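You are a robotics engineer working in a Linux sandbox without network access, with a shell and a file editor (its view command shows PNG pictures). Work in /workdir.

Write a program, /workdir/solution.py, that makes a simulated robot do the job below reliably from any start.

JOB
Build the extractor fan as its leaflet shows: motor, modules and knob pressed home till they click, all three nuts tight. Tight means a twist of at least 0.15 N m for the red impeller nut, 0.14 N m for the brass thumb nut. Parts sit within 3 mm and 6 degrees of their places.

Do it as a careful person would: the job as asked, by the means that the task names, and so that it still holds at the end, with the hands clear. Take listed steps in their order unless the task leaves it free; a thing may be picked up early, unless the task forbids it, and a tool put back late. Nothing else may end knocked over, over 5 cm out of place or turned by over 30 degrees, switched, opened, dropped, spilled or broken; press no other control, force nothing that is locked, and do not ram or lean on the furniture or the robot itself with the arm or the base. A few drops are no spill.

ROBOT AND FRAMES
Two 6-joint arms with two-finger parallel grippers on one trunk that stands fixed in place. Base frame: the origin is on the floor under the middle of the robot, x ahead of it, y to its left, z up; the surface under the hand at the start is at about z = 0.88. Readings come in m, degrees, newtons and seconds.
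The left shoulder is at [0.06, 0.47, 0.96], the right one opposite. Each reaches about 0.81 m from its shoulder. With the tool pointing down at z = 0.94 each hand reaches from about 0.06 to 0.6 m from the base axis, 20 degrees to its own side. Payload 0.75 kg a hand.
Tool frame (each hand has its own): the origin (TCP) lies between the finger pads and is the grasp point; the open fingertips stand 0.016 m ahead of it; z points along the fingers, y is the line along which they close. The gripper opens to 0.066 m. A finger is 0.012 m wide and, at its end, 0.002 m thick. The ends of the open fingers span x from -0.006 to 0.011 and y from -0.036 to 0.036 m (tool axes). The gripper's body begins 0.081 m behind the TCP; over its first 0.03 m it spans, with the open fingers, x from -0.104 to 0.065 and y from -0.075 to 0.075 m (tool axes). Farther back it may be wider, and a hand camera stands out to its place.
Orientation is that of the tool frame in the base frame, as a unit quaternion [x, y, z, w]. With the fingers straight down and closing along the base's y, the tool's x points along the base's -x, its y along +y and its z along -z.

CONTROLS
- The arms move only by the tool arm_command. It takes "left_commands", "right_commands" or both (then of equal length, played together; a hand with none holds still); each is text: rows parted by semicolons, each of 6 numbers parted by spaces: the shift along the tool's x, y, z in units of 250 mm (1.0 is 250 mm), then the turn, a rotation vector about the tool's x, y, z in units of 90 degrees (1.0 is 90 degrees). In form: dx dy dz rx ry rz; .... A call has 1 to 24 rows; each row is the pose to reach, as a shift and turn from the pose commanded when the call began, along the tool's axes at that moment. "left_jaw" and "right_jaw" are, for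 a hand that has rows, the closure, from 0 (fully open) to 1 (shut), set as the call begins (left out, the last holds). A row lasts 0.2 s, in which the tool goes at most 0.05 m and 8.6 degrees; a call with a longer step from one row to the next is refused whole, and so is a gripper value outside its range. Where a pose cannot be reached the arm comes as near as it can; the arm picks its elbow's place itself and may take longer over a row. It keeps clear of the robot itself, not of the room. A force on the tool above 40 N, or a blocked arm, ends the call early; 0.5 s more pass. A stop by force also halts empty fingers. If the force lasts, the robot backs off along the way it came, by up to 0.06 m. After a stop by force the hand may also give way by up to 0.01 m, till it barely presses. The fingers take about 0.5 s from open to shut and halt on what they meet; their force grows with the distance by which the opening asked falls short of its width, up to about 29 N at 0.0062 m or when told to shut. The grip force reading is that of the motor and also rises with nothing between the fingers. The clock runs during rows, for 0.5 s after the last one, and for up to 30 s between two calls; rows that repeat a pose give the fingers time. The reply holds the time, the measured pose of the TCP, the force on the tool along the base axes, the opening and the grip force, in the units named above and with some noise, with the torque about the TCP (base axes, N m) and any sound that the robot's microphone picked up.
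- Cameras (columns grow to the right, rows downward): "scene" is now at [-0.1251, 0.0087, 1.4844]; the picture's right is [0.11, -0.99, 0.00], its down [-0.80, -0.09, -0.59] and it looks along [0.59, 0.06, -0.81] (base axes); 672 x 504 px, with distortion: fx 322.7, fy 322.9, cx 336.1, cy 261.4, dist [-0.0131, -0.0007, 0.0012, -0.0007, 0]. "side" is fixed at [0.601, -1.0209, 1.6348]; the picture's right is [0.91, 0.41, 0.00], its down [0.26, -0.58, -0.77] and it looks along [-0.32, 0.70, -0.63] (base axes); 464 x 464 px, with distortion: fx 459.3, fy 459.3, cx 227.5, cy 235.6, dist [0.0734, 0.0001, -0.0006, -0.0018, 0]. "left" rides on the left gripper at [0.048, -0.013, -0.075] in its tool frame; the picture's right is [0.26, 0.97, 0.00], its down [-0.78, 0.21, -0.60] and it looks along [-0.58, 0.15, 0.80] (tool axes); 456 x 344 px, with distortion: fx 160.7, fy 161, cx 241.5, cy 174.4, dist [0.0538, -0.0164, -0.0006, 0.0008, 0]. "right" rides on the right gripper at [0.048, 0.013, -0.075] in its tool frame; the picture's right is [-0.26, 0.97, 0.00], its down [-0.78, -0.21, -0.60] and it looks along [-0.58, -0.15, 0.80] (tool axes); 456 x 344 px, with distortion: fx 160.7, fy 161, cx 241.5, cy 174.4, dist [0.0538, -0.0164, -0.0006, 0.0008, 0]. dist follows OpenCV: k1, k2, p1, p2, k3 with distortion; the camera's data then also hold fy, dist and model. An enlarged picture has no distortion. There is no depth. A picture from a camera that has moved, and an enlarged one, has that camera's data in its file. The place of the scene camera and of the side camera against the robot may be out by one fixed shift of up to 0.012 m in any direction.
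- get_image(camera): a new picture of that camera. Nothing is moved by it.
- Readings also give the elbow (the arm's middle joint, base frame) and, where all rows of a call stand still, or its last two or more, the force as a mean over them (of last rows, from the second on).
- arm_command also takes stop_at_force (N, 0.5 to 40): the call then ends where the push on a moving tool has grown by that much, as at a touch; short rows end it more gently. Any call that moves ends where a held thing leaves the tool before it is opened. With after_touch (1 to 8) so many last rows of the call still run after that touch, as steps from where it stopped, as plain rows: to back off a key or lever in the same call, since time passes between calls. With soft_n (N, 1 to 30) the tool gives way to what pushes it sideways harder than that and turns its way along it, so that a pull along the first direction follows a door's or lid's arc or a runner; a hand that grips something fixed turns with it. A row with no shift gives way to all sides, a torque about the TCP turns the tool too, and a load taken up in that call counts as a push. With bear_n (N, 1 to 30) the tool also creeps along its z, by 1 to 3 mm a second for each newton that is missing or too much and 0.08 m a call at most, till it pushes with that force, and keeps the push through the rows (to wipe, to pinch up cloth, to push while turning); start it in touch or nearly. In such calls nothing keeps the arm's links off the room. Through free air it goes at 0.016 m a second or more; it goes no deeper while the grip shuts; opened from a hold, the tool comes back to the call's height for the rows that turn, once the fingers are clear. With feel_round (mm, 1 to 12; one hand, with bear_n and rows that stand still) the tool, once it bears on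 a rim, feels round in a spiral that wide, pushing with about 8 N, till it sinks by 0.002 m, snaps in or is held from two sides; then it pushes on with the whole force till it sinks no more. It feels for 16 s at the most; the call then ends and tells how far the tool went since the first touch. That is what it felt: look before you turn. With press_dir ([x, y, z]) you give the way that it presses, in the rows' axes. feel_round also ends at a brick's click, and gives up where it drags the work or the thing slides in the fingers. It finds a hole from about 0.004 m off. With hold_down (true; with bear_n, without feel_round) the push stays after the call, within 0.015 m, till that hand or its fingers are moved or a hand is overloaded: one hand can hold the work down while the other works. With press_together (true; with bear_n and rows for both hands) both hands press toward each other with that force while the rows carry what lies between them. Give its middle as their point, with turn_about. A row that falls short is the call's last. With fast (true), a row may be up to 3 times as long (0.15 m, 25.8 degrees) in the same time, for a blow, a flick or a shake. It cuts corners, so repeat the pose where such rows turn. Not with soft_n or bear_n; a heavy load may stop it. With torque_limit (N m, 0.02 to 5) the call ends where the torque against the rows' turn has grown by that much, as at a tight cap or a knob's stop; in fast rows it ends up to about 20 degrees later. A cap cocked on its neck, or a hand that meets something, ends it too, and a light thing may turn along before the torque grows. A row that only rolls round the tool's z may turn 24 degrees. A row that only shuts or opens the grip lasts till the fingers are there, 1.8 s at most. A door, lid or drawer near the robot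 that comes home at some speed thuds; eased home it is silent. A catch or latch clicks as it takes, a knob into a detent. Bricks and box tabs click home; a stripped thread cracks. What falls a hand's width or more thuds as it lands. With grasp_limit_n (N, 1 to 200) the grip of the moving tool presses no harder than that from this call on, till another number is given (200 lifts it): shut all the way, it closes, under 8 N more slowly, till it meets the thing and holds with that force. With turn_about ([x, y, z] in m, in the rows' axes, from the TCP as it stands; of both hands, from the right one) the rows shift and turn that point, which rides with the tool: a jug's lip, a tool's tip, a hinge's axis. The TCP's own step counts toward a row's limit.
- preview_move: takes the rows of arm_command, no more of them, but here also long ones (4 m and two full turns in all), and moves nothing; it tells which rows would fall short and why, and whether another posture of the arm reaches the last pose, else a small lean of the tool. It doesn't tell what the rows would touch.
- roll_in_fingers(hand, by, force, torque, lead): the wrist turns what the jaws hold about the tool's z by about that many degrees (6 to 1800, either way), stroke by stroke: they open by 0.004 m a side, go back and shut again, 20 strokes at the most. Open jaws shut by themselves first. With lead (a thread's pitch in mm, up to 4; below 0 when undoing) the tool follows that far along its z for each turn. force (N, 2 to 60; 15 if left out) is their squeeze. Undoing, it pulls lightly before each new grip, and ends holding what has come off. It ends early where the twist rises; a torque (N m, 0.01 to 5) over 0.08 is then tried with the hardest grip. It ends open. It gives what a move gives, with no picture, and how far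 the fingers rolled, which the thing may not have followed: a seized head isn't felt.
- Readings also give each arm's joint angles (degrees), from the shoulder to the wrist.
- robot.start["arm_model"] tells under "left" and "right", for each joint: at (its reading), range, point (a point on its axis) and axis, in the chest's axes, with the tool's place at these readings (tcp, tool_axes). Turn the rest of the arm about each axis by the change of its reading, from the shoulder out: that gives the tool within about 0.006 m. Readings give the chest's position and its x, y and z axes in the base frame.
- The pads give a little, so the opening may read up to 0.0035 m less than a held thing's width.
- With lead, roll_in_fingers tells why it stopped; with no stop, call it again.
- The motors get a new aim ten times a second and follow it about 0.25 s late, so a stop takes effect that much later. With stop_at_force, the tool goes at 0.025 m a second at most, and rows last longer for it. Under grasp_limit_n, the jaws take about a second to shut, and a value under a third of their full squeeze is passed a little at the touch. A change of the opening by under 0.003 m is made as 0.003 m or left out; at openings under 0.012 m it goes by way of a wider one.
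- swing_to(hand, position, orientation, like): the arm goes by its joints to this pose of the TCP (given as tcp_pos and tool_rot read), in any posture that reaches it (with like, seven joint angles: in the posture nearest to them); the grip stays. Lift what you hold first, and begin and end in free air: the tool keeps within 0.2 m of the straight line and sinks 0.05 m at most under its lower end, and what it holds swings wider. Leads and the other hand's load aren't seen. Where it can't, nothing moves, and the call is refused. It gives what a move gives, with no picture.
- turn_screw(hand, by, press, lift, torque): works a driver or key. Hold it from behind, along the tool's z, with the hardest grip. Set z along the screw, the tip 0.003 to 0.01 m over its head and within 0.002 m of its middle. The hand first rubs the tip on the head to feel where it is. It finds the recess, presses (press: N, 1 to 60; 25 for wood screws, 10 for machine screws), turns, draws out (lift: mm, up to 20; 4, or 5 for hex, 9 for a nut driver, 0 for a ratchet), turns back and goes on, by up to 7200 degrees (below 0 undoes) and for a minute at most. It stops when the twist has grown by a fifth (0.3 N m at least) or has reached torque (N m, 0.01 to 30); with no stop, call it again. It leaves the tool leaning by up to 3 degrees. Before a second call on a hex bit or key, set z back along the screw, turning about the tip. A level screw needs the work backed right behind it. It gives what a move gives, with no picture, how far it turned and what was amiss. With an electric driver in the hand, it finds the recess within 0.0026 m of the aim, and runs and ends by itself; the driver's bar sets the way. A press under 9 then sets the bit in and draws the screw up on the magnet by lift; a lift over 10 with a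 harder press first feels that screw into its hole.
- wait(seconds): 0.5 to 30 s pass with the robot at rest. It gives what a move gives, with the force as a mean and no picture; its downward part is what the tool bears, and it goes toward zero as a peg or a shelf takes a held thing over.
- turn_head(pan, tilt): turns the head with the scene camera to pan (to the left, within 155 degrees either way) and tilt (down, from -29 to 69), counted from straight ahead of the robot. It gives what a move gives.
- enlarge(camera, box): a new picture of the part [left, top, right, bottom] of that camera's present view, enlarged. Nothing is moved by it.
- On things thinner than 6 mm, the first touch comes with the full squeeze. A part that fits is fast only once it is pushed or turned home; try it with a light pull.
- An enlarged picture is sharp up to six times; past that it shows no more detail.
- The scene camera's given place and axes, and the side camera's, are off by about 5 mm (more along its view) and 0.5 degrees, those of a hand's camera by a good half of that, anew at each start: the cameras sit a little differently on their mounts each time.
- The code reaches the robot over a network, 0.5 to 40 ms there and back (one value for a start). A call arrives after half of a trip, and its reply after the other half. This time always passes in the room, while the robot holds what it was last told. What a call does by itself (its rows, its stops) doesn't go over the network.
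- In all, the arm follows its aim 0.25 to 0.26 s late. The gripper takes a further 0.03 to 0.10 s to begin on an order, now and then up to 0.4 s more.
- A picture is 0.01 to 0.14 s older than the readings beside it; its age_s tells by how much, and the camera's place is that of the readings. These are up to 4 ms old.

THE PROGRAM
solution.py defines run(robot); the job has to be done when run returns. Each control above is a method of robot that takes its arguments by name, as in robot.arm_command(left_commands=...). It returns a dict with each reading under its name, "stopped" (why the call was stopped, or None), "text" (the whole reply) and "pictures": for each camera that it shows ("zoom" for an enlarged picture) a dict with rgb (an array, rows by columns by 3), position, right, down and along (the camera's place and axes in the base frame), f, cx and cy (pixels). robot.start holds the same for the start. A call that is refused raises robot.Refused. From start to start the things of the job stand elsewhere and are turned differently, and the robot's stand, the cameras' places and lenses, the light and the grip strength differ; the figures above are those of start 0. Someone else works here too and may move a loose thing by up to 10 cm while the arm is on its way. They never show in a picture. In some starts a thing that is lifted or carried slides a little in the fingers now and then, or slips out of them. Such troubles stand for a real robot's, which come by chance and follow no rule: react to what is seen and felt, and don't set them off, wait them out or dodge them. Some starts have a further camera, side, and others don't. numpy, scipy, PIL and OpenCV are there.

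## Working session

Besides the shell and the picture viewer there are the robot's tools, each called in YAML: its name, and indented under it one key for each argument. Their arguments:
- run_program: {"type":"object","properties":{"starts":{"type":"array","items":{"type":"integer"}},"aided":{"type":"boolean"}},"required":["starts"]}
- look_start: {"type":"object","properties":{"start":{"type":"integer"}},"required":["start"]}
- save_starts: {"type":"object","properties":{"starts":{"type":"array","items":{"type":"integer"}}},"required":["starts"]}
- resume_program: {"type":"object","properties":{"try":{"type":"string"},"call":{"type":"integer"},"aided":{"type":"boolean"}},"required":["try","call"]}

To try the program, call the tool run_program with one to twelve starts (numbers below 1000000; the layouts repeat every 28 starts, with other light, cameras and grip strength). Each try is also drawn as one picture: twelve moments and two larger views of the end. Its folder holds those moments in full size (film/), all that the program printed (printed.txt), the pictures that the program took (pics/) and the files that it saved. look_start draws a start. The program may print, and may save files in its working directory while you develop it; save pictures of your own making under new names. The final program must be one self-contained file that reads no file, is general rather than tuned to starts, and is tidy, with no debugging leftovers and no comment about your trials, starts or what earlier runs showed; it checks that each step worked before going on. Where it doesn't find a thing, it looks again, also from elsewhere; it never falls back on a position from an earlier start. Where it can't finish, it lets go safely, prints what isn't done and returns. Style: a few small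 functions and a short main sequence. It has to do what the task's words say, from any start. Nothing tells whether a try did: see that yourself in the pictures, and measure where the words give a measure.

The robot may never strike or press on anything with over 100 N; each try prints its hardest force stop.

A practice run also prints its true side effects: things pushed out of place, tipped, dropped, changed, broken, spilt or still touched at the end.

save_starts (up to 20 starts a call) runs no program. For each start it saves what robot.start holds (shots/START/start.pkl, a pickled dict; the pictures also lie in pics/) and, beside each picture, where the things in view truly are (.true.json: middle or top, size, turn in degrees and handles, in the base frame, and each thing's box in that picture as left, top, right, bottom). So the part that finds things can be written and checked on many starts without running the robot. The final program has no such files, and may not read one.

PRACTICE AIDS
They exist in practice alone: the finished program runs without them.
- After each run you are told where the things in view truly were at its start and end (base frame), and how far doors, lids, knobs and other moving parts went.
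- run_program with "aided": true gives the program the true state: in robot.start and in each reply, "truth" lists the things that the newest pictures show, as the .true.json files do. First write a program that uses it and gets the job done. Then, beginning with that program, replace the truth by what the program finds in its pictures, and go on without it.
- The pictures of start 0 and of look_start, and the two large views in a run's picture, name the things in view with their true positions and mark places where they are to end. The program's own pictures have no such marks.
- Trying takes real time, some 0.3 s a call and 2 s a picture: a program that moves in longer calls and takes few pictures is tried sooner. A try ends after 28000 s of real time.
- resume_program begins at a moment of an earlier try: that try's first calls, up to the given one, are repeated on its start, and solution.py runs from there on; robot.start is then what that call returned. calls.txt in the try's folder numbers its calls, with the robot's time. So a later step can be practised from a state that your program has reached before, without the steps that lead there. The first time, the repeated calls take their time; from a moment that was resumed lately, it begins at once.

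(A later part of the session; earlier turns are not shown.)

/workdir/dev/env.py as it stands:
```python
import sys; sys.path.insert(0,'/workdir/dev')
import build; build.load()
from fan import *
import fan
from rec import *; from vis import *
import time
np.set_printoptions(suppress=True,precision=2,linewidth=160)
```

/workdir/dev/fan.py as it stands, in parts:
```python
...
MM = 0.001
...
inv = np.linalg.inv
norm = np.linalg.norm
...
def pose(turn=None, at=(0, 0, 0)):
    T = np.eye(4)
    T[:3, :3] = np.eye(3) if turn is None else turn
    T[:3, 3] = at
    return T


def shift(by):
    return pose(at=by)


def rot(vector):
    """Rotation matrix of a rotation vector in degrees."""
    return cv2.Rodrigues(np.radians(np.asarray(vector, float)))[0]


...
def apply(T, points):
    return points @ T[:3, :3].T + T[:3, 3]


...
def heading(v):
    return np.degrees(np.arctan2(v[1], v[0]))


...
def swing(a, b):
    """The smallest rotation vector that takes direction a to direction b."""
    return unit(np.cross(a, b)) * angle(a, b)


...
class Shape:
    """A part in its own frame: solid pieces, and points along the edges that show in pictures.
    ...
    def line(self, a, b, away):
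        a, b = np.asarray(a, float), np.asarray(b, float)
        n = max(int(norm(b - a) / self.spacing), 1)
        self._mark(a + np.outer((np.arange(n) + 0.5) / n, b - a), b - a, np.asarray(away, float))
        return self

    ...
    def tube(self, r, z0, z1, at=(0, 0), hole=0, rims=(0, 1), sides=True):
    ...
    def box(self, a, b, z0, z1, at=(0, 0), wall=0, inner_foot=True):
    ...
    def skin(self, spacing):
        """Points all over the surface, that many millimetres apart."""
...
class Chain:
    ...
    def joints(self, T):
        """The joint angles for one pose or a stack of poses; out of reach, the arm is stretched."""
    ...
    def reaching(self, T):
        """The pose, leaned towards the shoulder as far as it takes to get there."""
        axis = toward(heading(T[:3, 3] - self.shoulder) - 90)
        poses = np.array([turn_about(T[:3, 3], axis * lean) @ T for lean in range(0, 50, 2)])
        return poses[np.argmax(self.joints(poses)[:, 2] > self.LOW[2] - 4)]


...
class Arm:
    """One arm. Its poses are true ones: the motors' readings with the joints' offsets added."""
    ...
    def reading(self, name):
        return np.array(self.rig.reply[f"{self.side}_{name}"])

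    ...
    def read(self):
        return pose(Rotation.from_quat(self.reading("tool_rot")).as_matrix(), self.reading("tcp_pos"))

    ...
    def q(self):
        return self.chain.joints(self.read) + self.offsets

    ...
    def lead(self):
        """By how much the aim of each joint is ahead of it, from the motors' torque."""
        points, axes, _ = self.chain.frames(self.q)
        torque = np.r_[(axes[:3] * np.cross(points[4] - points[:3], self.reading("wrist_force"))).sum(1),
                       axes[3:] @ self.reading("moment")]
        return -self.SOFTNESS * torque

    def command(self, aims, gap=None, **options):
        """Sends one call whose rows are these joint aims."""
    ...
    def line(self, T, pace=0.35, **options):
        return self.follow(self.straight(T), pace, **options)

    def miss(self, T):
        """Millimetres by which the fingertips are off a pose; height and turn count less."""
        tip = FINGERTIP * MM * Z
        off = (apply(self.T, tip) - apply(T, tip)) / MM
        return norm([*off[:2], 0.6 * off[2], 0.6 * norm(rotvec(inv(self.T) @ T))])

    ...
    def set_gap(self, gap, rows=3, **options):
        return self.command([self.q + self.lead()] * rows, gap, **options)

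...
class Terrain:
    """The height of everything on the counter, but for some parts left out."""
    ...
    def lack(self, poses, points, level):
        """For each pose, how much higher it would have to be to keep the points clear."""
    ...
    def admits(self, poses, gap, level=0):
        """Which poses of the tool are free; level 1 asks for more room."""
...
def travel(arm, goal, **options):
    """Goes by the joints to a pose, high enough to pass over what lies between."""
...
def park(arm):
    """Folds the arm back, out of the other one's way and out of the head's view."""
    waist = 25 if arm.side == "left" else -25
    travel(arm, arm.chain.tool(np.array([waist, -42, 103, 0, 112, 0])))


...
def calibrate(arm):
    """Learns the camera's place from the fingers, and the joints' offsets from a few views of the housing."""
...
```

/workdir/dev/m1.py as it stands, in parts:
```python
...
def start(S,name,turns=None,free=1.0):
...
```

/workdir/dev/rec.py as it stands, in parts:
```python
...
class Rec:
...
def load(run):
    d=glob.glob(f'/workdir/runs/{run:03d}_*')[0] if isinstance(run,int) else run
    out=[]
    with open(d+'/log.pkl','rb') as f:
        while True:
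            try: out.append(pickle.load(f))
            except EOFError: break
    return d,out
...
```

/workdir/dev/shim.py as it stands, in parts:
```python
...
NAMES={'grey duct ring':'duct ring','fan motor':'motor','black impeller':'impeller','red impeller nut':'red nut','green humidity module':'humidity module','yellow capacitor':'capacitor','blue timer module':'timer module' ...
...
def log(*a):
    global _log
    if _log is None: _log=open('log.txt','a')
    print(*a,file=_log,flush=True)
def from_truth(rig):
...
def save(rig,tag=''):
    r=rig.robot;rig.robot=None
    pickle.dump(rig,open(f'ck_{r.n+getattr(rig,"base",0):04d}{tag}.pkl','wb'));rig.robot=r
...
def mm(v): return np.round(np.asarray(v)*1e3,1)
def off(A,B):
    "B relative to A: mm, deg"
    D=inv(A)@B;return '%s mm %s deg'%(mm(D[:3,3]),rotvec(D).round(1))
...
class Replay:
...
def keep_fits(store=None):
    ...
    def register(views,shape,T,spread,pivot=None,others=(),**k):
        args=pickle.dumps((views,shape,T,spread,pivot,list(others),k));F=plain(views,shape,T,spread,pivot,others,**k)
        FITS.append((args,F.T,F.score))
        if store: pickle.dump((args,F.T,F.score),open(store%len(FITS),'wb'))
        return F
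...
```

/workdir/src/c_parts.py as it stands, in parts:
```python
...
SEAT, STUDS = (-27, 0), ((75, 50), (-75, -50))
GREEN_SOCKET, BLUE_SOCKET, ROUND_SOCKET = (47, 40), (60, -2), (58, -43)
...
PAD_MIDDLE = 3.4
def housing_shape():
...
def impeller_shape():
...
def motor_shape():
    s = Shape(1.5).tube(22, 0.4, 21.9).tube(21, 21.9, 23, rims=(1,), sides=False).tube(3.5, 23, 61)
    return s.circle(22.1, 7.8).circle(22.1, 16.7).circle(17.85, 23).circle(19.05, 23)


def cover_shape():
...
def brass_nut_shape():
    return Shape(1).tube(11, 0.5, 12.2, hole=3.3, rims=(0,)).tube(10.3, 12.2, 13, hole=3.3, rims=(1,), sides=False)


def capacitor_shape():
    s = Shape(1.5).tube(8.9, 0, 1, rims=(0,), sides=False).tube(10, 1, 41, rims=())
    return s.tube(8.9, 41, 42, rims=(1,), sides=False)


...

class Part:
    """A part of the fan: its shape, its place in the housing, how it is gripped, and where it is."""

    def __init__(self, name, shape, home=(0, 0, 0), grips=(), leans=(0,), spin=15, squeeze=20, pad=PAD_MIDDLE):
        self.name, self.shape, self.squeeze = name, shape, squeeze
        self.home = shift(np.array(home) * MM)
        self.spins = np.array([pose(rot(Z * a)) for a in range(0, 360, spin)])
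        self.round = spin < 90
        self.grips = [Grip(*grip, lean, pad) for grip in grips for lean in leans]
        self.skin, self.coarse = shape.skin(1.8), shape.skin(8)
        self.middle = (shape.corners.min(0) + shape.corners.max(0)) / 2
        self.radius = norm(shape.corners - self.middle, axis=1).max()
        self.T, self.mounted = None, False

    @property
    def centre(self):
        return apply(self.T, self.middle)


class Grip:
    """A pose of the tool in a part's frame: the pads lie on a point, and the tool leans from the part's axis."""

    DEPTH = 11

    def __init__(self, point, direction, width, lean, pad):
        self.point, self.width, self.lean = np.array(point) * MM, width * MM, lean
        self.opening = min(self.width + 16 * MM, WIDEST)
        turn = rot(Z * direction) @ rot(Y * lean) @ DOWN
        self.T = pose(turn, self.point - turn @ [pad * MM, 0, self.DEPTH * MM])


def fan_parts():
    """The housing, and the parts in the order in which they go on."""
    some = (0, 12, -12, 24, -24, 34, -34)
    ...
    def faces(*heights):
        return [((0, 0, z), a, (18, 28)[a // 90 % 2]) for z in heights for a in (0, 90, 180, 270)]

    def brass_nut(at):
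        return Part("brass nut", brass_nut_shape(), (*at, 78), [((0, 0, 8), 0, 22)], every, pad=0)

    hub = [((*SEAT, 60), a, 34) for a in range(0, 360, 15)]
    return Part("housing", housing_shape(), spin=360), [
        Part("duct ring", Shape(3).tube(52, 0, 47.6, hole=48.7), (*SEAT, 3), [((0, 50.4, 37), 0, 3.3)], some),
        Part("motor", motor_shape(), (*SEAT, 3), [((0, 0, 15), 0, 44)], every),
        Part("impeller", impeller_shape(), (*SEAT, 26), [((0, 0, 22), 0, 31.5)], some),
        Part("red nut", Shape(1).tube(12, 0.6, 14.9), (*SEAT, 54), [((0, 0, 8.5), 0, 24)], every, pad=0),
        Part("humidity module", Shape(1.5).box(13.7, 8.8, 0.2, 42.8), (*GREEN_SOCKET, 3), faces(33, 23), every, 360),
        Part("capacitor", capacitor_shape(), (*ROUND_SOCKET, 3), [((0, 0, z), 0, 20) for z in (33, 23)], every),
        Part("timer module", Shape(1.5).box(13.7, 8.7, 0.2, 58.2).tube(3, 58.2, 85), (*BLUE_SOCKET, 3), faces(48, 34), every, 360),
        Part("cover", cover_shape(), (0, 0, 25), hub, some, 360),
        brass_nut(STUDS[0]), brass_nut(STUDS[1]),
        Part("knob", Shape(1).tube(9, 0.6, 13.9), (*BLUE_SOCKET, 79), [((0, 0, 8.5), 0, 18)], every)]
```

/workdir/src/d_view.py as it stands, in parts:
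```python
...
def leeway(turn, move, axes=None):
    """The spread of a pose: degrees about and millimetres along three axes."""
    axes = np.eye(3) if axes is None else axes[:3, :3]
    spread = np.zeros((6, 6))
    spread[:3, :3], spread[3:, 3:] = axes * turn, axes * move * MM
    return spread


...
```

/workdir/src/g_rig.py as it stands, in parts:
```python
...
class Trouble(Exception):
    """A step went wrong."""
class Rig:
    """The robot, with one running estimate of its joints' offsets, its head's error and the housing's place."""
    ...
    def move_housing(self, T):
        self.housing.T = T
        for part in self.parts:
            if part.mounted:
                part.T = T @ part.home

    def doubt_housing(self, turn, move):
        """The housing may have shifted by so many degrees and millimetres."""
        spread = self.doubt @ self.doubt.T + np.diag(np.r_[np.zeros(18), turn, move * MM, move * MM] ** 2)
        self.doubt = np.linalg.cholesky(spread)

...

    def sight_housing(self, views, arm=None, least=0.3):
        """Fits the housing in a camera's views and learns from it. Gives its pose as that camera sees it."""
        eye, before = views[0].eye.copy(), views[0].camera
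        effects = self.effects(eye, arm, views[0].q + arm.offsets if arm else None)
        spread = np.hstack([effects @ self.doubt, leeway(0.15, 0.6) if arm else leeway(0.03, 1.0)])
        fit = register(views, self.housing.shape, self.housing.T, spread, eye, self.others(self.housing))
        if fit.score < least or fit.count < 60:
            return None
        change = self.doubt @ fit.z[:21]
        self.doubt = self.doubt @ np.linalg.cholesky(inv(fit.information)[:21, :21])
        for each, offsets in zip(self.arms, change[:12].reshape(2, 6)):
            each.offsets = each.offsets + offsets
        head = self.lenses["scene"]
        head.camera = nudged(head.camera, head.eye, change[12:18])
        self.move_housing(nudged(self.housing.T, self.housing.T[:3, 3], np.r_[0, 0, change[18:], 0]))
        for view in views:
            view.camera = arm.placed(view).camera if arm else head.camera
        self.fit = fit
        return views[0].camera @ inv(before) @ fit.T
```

```bash
cd /workdir
python3 - <<'E'
p='/workdir/src/c_parts.py';s=open(p).read()
a=s.index('class Part:');b=s.index('class Grip:')
s=s[:a]+'''class Part:
    """A part of the fan: its shape, its place in the housing, how it is gripped, and where it is."""

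    def __init__(self, name, shape, home=(0, 0, 0), depth=0, grips=(), leans=(0,), round=True, pad=PAD_MIDDLE):
        self.name, self.shape, self.round = name, shape, round
        self.home, self.depth = shift(np.array(home) * MM), depth * MM
        self.spins = np.array([pose(rot(Z * a)) for a in range(0, 360, 15 if round else 360)])
        self.grips = [Grip(*grip, lean, pad) for grip in grips for lean in leans]
        self.skin, self.coarse = shape.skin(1.8), shape.skin(8)
        self.middle = (shape.corners.min(0) + shape.corners.max(0)) / 2
        self.radius = norm(shape.corners - self.middle, axis=1).max()
        self.T, self.mounted = None, False

    @property
    def centre(self):
        return apply(self.T, self.middle)

    @property
    def corners(self):
        return apply(self.T, self.shape.corners)

    def resting(self, turn, point):
        """The pose in which the part, turned so, rests on the level of a point with its middle above it."""
        corners = (self.shape.corners - self.middle) @ turn.T
        return pose(turn, point - turn @ self.middle - Z * corners[:, 2].min())

    def unspun(self, T):
        """The same pose, with a round part turned about its axis so that its y is level."""
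        up = T[2, :3]
        return T @ pose(rot(Z * heading(up))) if self.round and up[2] < 0.995 else T


'''+s[b:]
a=s.index('    def brass_nut(at):')
s=s[:a]+'''    def brass_nut(at):
        return Part("brass nut", brass_nut_shape(), (*at, 78), 13, [((0, 0, 8), 0, 22)], every, pad=0)

    hub = [((*SEAT, 60), a, 34) for a in range(0, 360, 15)]
    humidity = Shape(1.5).box(13.7, 8.8, 0.2, 42.8)
    timer = Shape(1.5).box(13.7, 8.7, 0.2, 58.2).tube(3, 58.2, 85)
    return Part("housing", housing_shape(), round=False), [
        Part("duct ring", Shape(3).tube(52, 0, 47.6, hole=48.7), (*SEAT, 3), 13, [((0, 50.4, 37), 0, 3.3)], some),
        Part("motor", motor_shape(), (*SEAT, 3), 7, [((0, 0, 15), 0, 44)], every),
        Part("impeller", impeller_shape(), (*SEAT, 26), 39, [((0, 0, 22), 0, 31.5)], some),
        Part("red nut", Shape(1).tube(12, 0.6, 14.9), (*SEAT, 54), 11, [((0, 0, 8.5), 0, 24)], every, pad=0),
        Part("humidity module", humidity, (*GREEN_SOCKET, 3), 7, faces(33, 23), every, round=False),
        Part("capacitor", capacitor_shape(), (*ROUND_SOCKET, 3), 7, [((0, 0, z), 0, 20) for z in (33, 23)], every),
        Part("timer module", timer, (*BLUE_SOCKET, 3), 7, faces(48, 34), every, round=False),
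        Part("cover", cover_shape(), (0, 0, 25), 16, hub, some, round=False),
        brass_nut(STUDS[0]), brass_nut(STUDS[1]),
        Part("knob", Shape(1).tube(9, 0.6, 13.9), (*BLUE_SOCKET, 79), 9, [((0, 0, 8.5), 0, 18)], every)]


'''
open(p,'w').write(s)
p='/workdir/src/g_rig.py';s=open(p).read()
s=s.replace("least=0.3","least=0.45")
open(p,'w').write(s)
E
cat > src/i_plan.py <<'E'
# ---------------------------------------------------------------- choosing grips and stopovers

STANDOFF = 0.035


def grip_costs(arm, part, grip, placements, terrain, rise=0.015):
    """For each placement of the part, the best pose of the tool with this grip, and what speaks against it."""
    tools = (placements[:, None] @ part.spins @ grip.T).reshape(-1, 4, 4)
    cost = np.full(len(tools), np.inf)
    k = np.flatnonzero((tools[:, 2, 2] < -0.5) & (abs(tools[:, 2, 1]) < 0.45))
    back = shift(-STANDOFF * Z)
    margin = np.min([arm.chain.margin(T) for T in (tools[k], shift(rise * Z) @ tools[k], tools[k] @ back)], axis=0)
    k, margin = k[margin > 0], margin[margin > 0]
    cost[k] = 1 + 2 * np.exp(-margin / 8) + 3 * (1 + tools[k, 2, 2]) + 8 * tools[k, 2, 1] ** 2
    cost[k] += 0.2 * (arm.chain.joints(tools[k])[:, 5] / 180) ** 2 + (abs(grip.lean) / 90) ** 2
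    for T, level, penalty in ((tools, 0, np.inf), (tools @ back, 0, np.inf), (tools, 1, 1.5)):
        k = k[np.isfinite(cost[k])]
        cost[k[~terrain.admits(T[k], grip.opening, level)]] += penalty
    cost, tools = cost.reshape(len(placements), -1), tools.reshape(len(placements), -1, 4, 4)
    best = cost.argmin(1)
    return cost[range(len(best)), best], tools[range(len(best)), best]


def stopovers(rig, part, terrain):
    """Free places on the board, with the part upright or on its side."""
    headings = range(0, 360, 30)
    turns = [rot(Z * a) for a in headings[:1 if part.round else None]]
    if part.grips[-1].lean < -90 and part.T[2, 2] < -0.5:
        turns += [rot(Z * a) @ rot((Y if part.round else X) * -90) for a in headings]
    spots = apply(rig.board, np.array([[x, y, 0] for x in np.arange(-4, 5) * 0.021 for y in np.arange(-17, 18) * 0.021]))
    places = np.array([shift(spot) @ T for T in (part.resting(turn, 0 * Z) for turn in turns) for spot in spots])
    places = places[terrain.lack(places, part.coarse, 2) < (Terrain.MARGINS[2][1] + 1) * MM]
    return places[np.random.default_rng(0).permutation(len(places))[:700]]


def plan(rig, part, goal=None):
    """The first move of the cheapest way to bring a part home: arm, grip, the tool's pose, and a stopover or None."""
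    terrain = Terrain(rig, part)
    holds = [(arm, grip) for arm in rig.arms for grip in part.grips]
    here = [grip_costs(arm, part, grip, part.unspun(part.T)[None], terrain) for arm, grip in holds]
    first = np.array([cost[0] for cost, _ in here])
    last = home_costs(rig, part, holds, terrain)
    if (first + last).min() > 7 and np.isfinite(first.min()) and np.isfinite(last.min()):
        places = stopovers(rig, part, terrain)
        table = np.array([grip_costs(arm, part, grip, places, terrain)[0] for arm, grip in holds])
        onward = last
        for _ in range(3):
            via = table + (table + onward[:, None]).min(0) + 2 * norm(places[:, :2, 3] - part.T[:2, 3], axis=1) + 2
            onward = np.minimum(last, via.min(1, initial=np.inf))
        k = (first + onward).argmin()
        if onward[k] < last[k] and np.isfinite(first[k]):
            return *holds[k], here[k][1][0], places[via[k].argmin()]
    k = (first + last).argmin()
    return (*holds[k], here[k][1][0], None) if np.isfinite(first[k] + last[k]) else None


def home_costs(rig, part, holds, terrain):
    steepest = 0 if "nut" in part.name else 34
    home = (rig.housing.T @ part.home)[None]
    return np.array([grip_costs(arm, part, grip, home, terrain, part.depth + 8 * MM)[0][0] + (grip.lean / 20) ** 2
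                     if abs(grip.lean) <= steepest else np.inf for arm, grip in holds])


E
cat > src/k_hands.py <<'E'
# ---------------------------------------------------------------- picking and placing

def look_at(arm, part):
    """Refines the pose of a part in front of the hand's camera; tells whether it is there."""
    view = arm.view(part.centre + (part.corners - part.centre) * (1 + 0.008 / part.radius))
    spread = leeway(3, np.array([3, 3, 1.5]))
    fit = register([view], part.shape, part.T, spread, others=arm.rig.others(part))
    arm.fit = fit
    if fit.score < 0.42:
        return False
    part.T = fit.T
    return True


def look_in_hand(arm):
    """Refines the pose of the held part in the fingers; tells whether it is still there."""
    part = arm.held
    others = arm.rig.others(part)
    view = arm.view(part.centre + (part.corners - part.centre) * (1 + 0.004 / part.radius))
    spread = leeway(np.array([2, 4, 2]), np.array([2, 0.7, 2]), view.tool)
    fit = register([view], part.shape, view.tool @ arm.grip, spread, apply(view.tool, Grip.DEPTH * MM * Z), others)
    arm.fit = fit
    if fit.score < 0.35:
        return False
    arm.grip = inv(view.tool) @ fit.T
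    return True


def aligned(part, T, like):
    """The pose T of a part, with a round part turned about its axis to be most like another pose."""
    if not part.round:
        return T
    return pose(rot(swing(like[:3, 2], T[:3, 2])) @ like[:3, :3], T[:3, 3])


def pick(arm, part, grip, tool):
    """Goes to the part, looks at it from near by, grips it and lifts it."""
    planned = tool @ inv(grip.T)
    travel(arm, tool @ shift(-STANDOFF * Z), gap=grip.opening)
    for back in (14 * MM, 0):
        if not look_at(arm, part):
            raise Trouble(f"the {part.name} is not where it was")
        tool = aligned(part, part.T, planned) @ grip.T
        arm.line(tool @ shift(-back * Z), rest=1)
    arm.settle(tool, 1.3, 3)
    before = aligned(part, part.T, planned) if part.round and part.name != "impeller" else part.T
    arm.set_gap(0, 5, grasp_limit_n=200)
    if abs(arm.gap - grip.width) > 4.5 * MM:
        raise Trouble(f"the fingers missed the {part.name}")
    arm.held, arm.grip, arm.hold = part, inv(arm.T) @ before, grip
    arm.line(shift(15 * MM * Z) @ arm.T)
    arm.line(arm.chain.reaching(shift(20 * MM * Z) @ arm.T), 0.6, rest=1)
    if not look_in_hand(arm):
        raise Trouble(f"the {part.name} is not in the fingers")


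def tool_for(arm, T, rise=0.015):
    """The best pose of the tool that puts the held part at T."""
    part = arm.held
    cost, tools = grip_costs(arm, part, arm.hold, T[None], Terrain(arm.rig), rise)
    if not np.isfinite(cost[0]):
        raise Trouble(f"there is no room to put the {part.name} down")
    return aligned(part, T, tools[0] @ arm.grip) @ inv(arm.grip)


def release(arm):
    """Opens the fingers and draws them back."""
    part, grip = arm.held, arm.hold
    part.T, arm.held = arm.T @ arm.grip, None
    arm.set_gap(grip.opening)
    arm.line(arm.T @ shift(-STANDOFF * Z), rest=1)


def set_down(arm, T):
    tool = tool_for(arm, T)
    travel(arm, shift(15 * MM * Z) @ tool)
    look_in_hand(arm)
    tool = aligned(arm.held, T, tool @ arm.grip) @ inv(arm.grip)
    arm.line(shift(4 * MM * Z) @ tool, rest=1)
    arm.line(shift(-2 * MM * Z) @ tool, 0.1, rest=1)
    release(arm)


def hover(arm):
    """Brings the held part to just above its place. Gives the tool's pose with the part home."""
    rig, part = arm.rig, arm.held
    tool = tool_for(arm, rig.housing.T @ part.home, part.depth + 8 * MM)
    travel(arm, arm.chain.reaching(shift((part.depth + 22 * MM) * Z) @ tool))
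    for above in (8 * MM, 2.5 * MM):
        if not look_in_hand(arm):
            raise Trouble(f"the {part.name} is not in the fingers")
        housing = rig.sight_housing([arm.view(rig.housing.corners)], arm)
        if housing is None:
            raise Trouble("the housing is not where it was")
        tool = aligned(part, housing @ part.home, tool @ arm.grip) @ inv(arm.grip)
        arm.line(shift((part.depth + above) * Z) @ tool, rest=1)
    arm.settle(shift((part.depth + above) * Z) @ tool, 0.9)
    return tool


E
cat >> dev/shim.py <<'E'
def trace():
    "logs the main steps"
    def wrap_(name,after):
        f=getattr(fan,name)
        def g(*a,**k):
            r=f(*a,**k);log('%6.1f'%a[0].rig.reply['clock'] if hasattr(a[0],'rig') else '      ',name,after(r,*a,**k));return r
        setattr(fan,name,g);globals()[name]=g
    def la(r,arm,part): return '%s %s %.2f n=%d at %s up %s'%(arm.side,part.name,arm.fit.score,arm.fit.count,mm(part.centre),part.T[:3,2].round(2))
    wrap_('look_at',la)
    wrap_('look_in_hand',lambda r,arm:'%.2f n=%d gap %.1f %s'%(arm.fit.score,arm.fit.count,arm.gap*1e3,off(inv(arm.hold.T),aligned(arm.held,arm.grip,inv(arm.hold.T)))))
    wrap_('plan',lambda r,rig,part,*a:r and '%s: %s lean %d h %.0f q %s stop %s'%(part.name,r[0].side,r[1].lean,r[1].point[2]*1e3,r[0].chain.joints(r[2]).round(),r[3] is not None and mm(r[3][:3,3])))
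    old=Rig.sight_housing
    def sh(s,views,arm=None,**k):
        H=s.housing.T;T=old(s,views,arm,**k)
        log('   housing',arm and arm.side,T is not None and '%.2f n=%d %s'%(s.fit.score,s.fit.count,off(H,T)));return T
    Rig.sight_housing=sh
    st=Arm.settle
    def settle(s,T,*a,**k):
        n=s.rig.robot.n;m=s.miss(T);st(s,T,*a,**k);log('   settle %.1f -> %.1f in %d'%(m,s.miss(T),s.rig.robot.n-n))
    Arm.settle=settle
def orient(rig,part):
    "lying or tilted parts: pose from a scene zoom near the true place"
    c=part.centre;v=rig.view(c+np.array([[1,1,1],[-1,-1,-1],[1,-1,0],[-1,1,0]])*part.radius*1.3)
    hyp=[rot(Z*a)@rot(X*t) for a in range(0,360,20) for t in((90,) if part.lying else(0,35))]
    F=max((register([v],part.shape,pose(R,c-R@part.middle),leeway(8,np.array([4,4,1.5])),others=rig.others(part),keep=1) for R in hyp),key=lambda f:f.score)
    part.T=F.T;log('orient',part.name,'%.2f'%F.score,part.T[:3,2].round(2))
def begin(robot):
    robot=Rec(robot);rig=Rig(robot);from_truth(rig);trace()
    for a in rig.arms: park(a)
    rig.doubt_housing(2,10);rig.sight_housing([rig.view(rig.housing.corners)])
    for a in rig.arms: calibrate(a);park(a)
    for t in robot.start['truth']:
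        for p in rig.parts:
            if p.T is not None and t['name'] in NAMES and norm(p.centre-t['centre'])<1e-3 and t['tilt']>15:
                p.lying=t['tilt']>60;orient(rig,p)
    save(rig);return rig
def note(rig,tag=''):
    r=rig.reply;log('  >',tag,'#%d'%(rig.robot.n+getattr(rig,'base',0)),[l for l in r['text'].splitlines() if not l.startswith(('left_','right_','chest','head','clock','left joints','right joints'))])
def truth_of(rig,name):
    r=rig.robot.get_image(camera='scene');return [(t['centre'],t['yaw'],t['tilt']) for t in r['truth'] if NAMES.get(t['name'])==name]
E
cat > solution.py <<'E'
exec(open('/workdir/dev/env.py').read())
import shim
from shim import *
def run(robot):
    rig=begin(robot)
    for part in rig.parts[:3]:
        while True:
            arm,grip,tool,stop=fan.plan(rig,part)
            for o in rig.arms:
                if o is not arm and abs(o.q[1]+42)>5: park(o)
            fan.pick(arm,part,grip,tool);save(rig,'_picked')
            if stop is None: break
            fan.set_down(arm,stop);fan.look_at(arm,part)
        tool=fan.hover(arm);save(rig,'_hover');log('hover',off(tool,arm.T))
        arm.line(shift(-2*MM*Z)@tool,0.08,rest=2);note(rig);log('down',off(tool,arm.T),arm.reading('wrist_force'))
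        arm.command([arm.q+arm.lead()]*8,bear_n=8 if part.name!='motor' else 25);note(rig);log('press',off(tool,arm.T),arm.reading('wrist_force'))
        fan.look_in_hand(arm)
        fan.release(arm);log(truth_of(rig,part.name),truth_of(rig,'housing'))
        part.mounted=True;rig.doubt_housing(1,2);rig.move_housing(rig.housing.T);save(rig,'_done')
E
cat > /tmp/t.py <<'E'
exec(open('/workdir/dev/env.py').read())
from shim import *
import types
for s in(0,1,8):
    st=pickle.load(open(f'/workdir/shots/{s}/start.pkl','rb'));st['truth']=json.load(open(f'/workdir/shots/{s}/pics/000_scene.true.json'))['things']
    rig=Rig(types.SimpleNamespace(start=st));from_truth(rig)
    for part in rig.parts:
        t=time.time();r=plan(rig,part)
        print(s,part.name,r and (r[0].side,r[1].lean,r[0].chain.joints(r[2]).round().tolist(),r[3] is not None and mm(r[3][:3,3])),'%.1fs'%(time.time()-t))
        part.mounted=True;rig.move_housing(rig.housing.T)
E
python3 /tmp/t.py
```

```text
0 duct ring ('right', 0, [51.0, 19.0, 88.0, 0.0, 73.0, -9.0], False) 0.1s
0 motor None 0.1s
0 impeller ('right', 12, [26.0, 16.0, 97.0, 5.0, 78.0, 25.0], False) 0.1s
0 red nut ('right', 34, [68.0, 6.0, 120.0, -23.0, 80.0, -34.0], array([248. , 157. , 888.4])) 2.2s
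0 humidity module None 6.8s
0 capacitor None 0.1s
0 timer module ('left', -24, [-35.0, 12.0, 99.0, -23.0, 56.0, 66.0], False) 0.2s
0 cover ('left', 0, [-16.0, 4.0, 104.0, 0.0, 71.0, 23.0], False) 0.4s
0 brass nut ('right', 0, [53.0, 4.0, 115.0, 0.0, 60.0, -5.0], False) 0.1s
0 brass nut ('left', 0, [-72.0, 39.0, 60.0, 0.0, 81.0, -59.0], False) 0.1s
0 knob ('right', 0, [43.0, 3.0, 117.0, 0.0, 60.0, 3.0], False) 0.1s
1 duct ring ('right', 0, [29.0, 0.0, 114.0, 0.0, 66.0, -1.0], False) 0.1s
1 motor None 0.0s
1 impeller ('right', 0, [-3.0, 0.0, 117.0, 0.0, 63.0, -3.0], False) 0.1s
1 red nut ('right', 0, [31.0, -26.0, 146.0, 0.0, 60.0, 32.0], False) 0.0s
1 humidity module None 0.2s
1 capacitor None 0.1s
1 timer module ('right', 0, [52.0, 40.0, 51.0, 0.0, 89.0, 52.0], False) 0.2s
1 cover ('left', 0, [-47.0, 17.0, 87.0, 0.0, 76.0, 0.0], array([248.,  20., 889.])) 22.5s
1 brass nut ('right', 0, [0.0, -11.0, 133.0, 0.0, 58.0, -3.0], False) 0.1s
1 brass nut ('right', 24, [-1.0, 12.0, 109.0, -25.0, 69.0, -62.0], array([ 416. , -505. ,  888.5])) 3.7s
1 knob ('right', 0, [23.0, -17.0, 138.0, 0.0, 59.0, -2.0], False) 0.1s
8 duct ring ('right', -12, [32.0, 26.0, 77.0, 6.0, 66.0, -30.0], False) 0.0s
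8 motor None 0.0s
8 impeller ('right', -24, [24.0, 21.0, 92.0, -24.0, 55.0, 65.0], False) 0.1s
8 red nut None 0.0s
8 humidity module None 0.2s
8 capacitor None 0.1s
8 timer module ('left', 24, [-30.0, 44.0, 50.0, -21.0, 75.0, -116.0], array([398. , 107. , 888.8])) 5.5s
8 cover ('left', 34, [-5.0, 42.0, 53.0, -28.0, 105.0, -57.0], False) 16.4s
8 brass nut None 0.1s
8 brass nut ('right', 0, [36.0, 10.0, 108.0, 0.0, 62.0, 42.0], False) 0.1s
8 knob ('right', 34, [30.0, 9.0, 117.0, -35.0, 69.0, -56.0], False) 3.3s
```

```bash
cd /workdir && wc -l src/*.py dev/*.py solution.py
```

```text
    74 src/a_geom.py
   142 src/b_shape.py
   147 src/c_parts.py
   207 src/d_view.py
    67 src/e_kin.py
   131 src/f_arm.py
    92 src/g_rig.py
   118 src/h_room.py
    63 src/i_plan.py
   100 src/k_hands.py
    36 dev/b0.py
    35 dev/b1.py
     9 dev/build.py
    32 dev/bundle.py
     7 dev/env.py
  1139 dev/fan.py
    42 dev/m1.py
    47 dev/m2.py
    43 dev/rec.py
    97 dev/shim.py
    20 dev/vis.py
    19 solution.py
  2667 total
```

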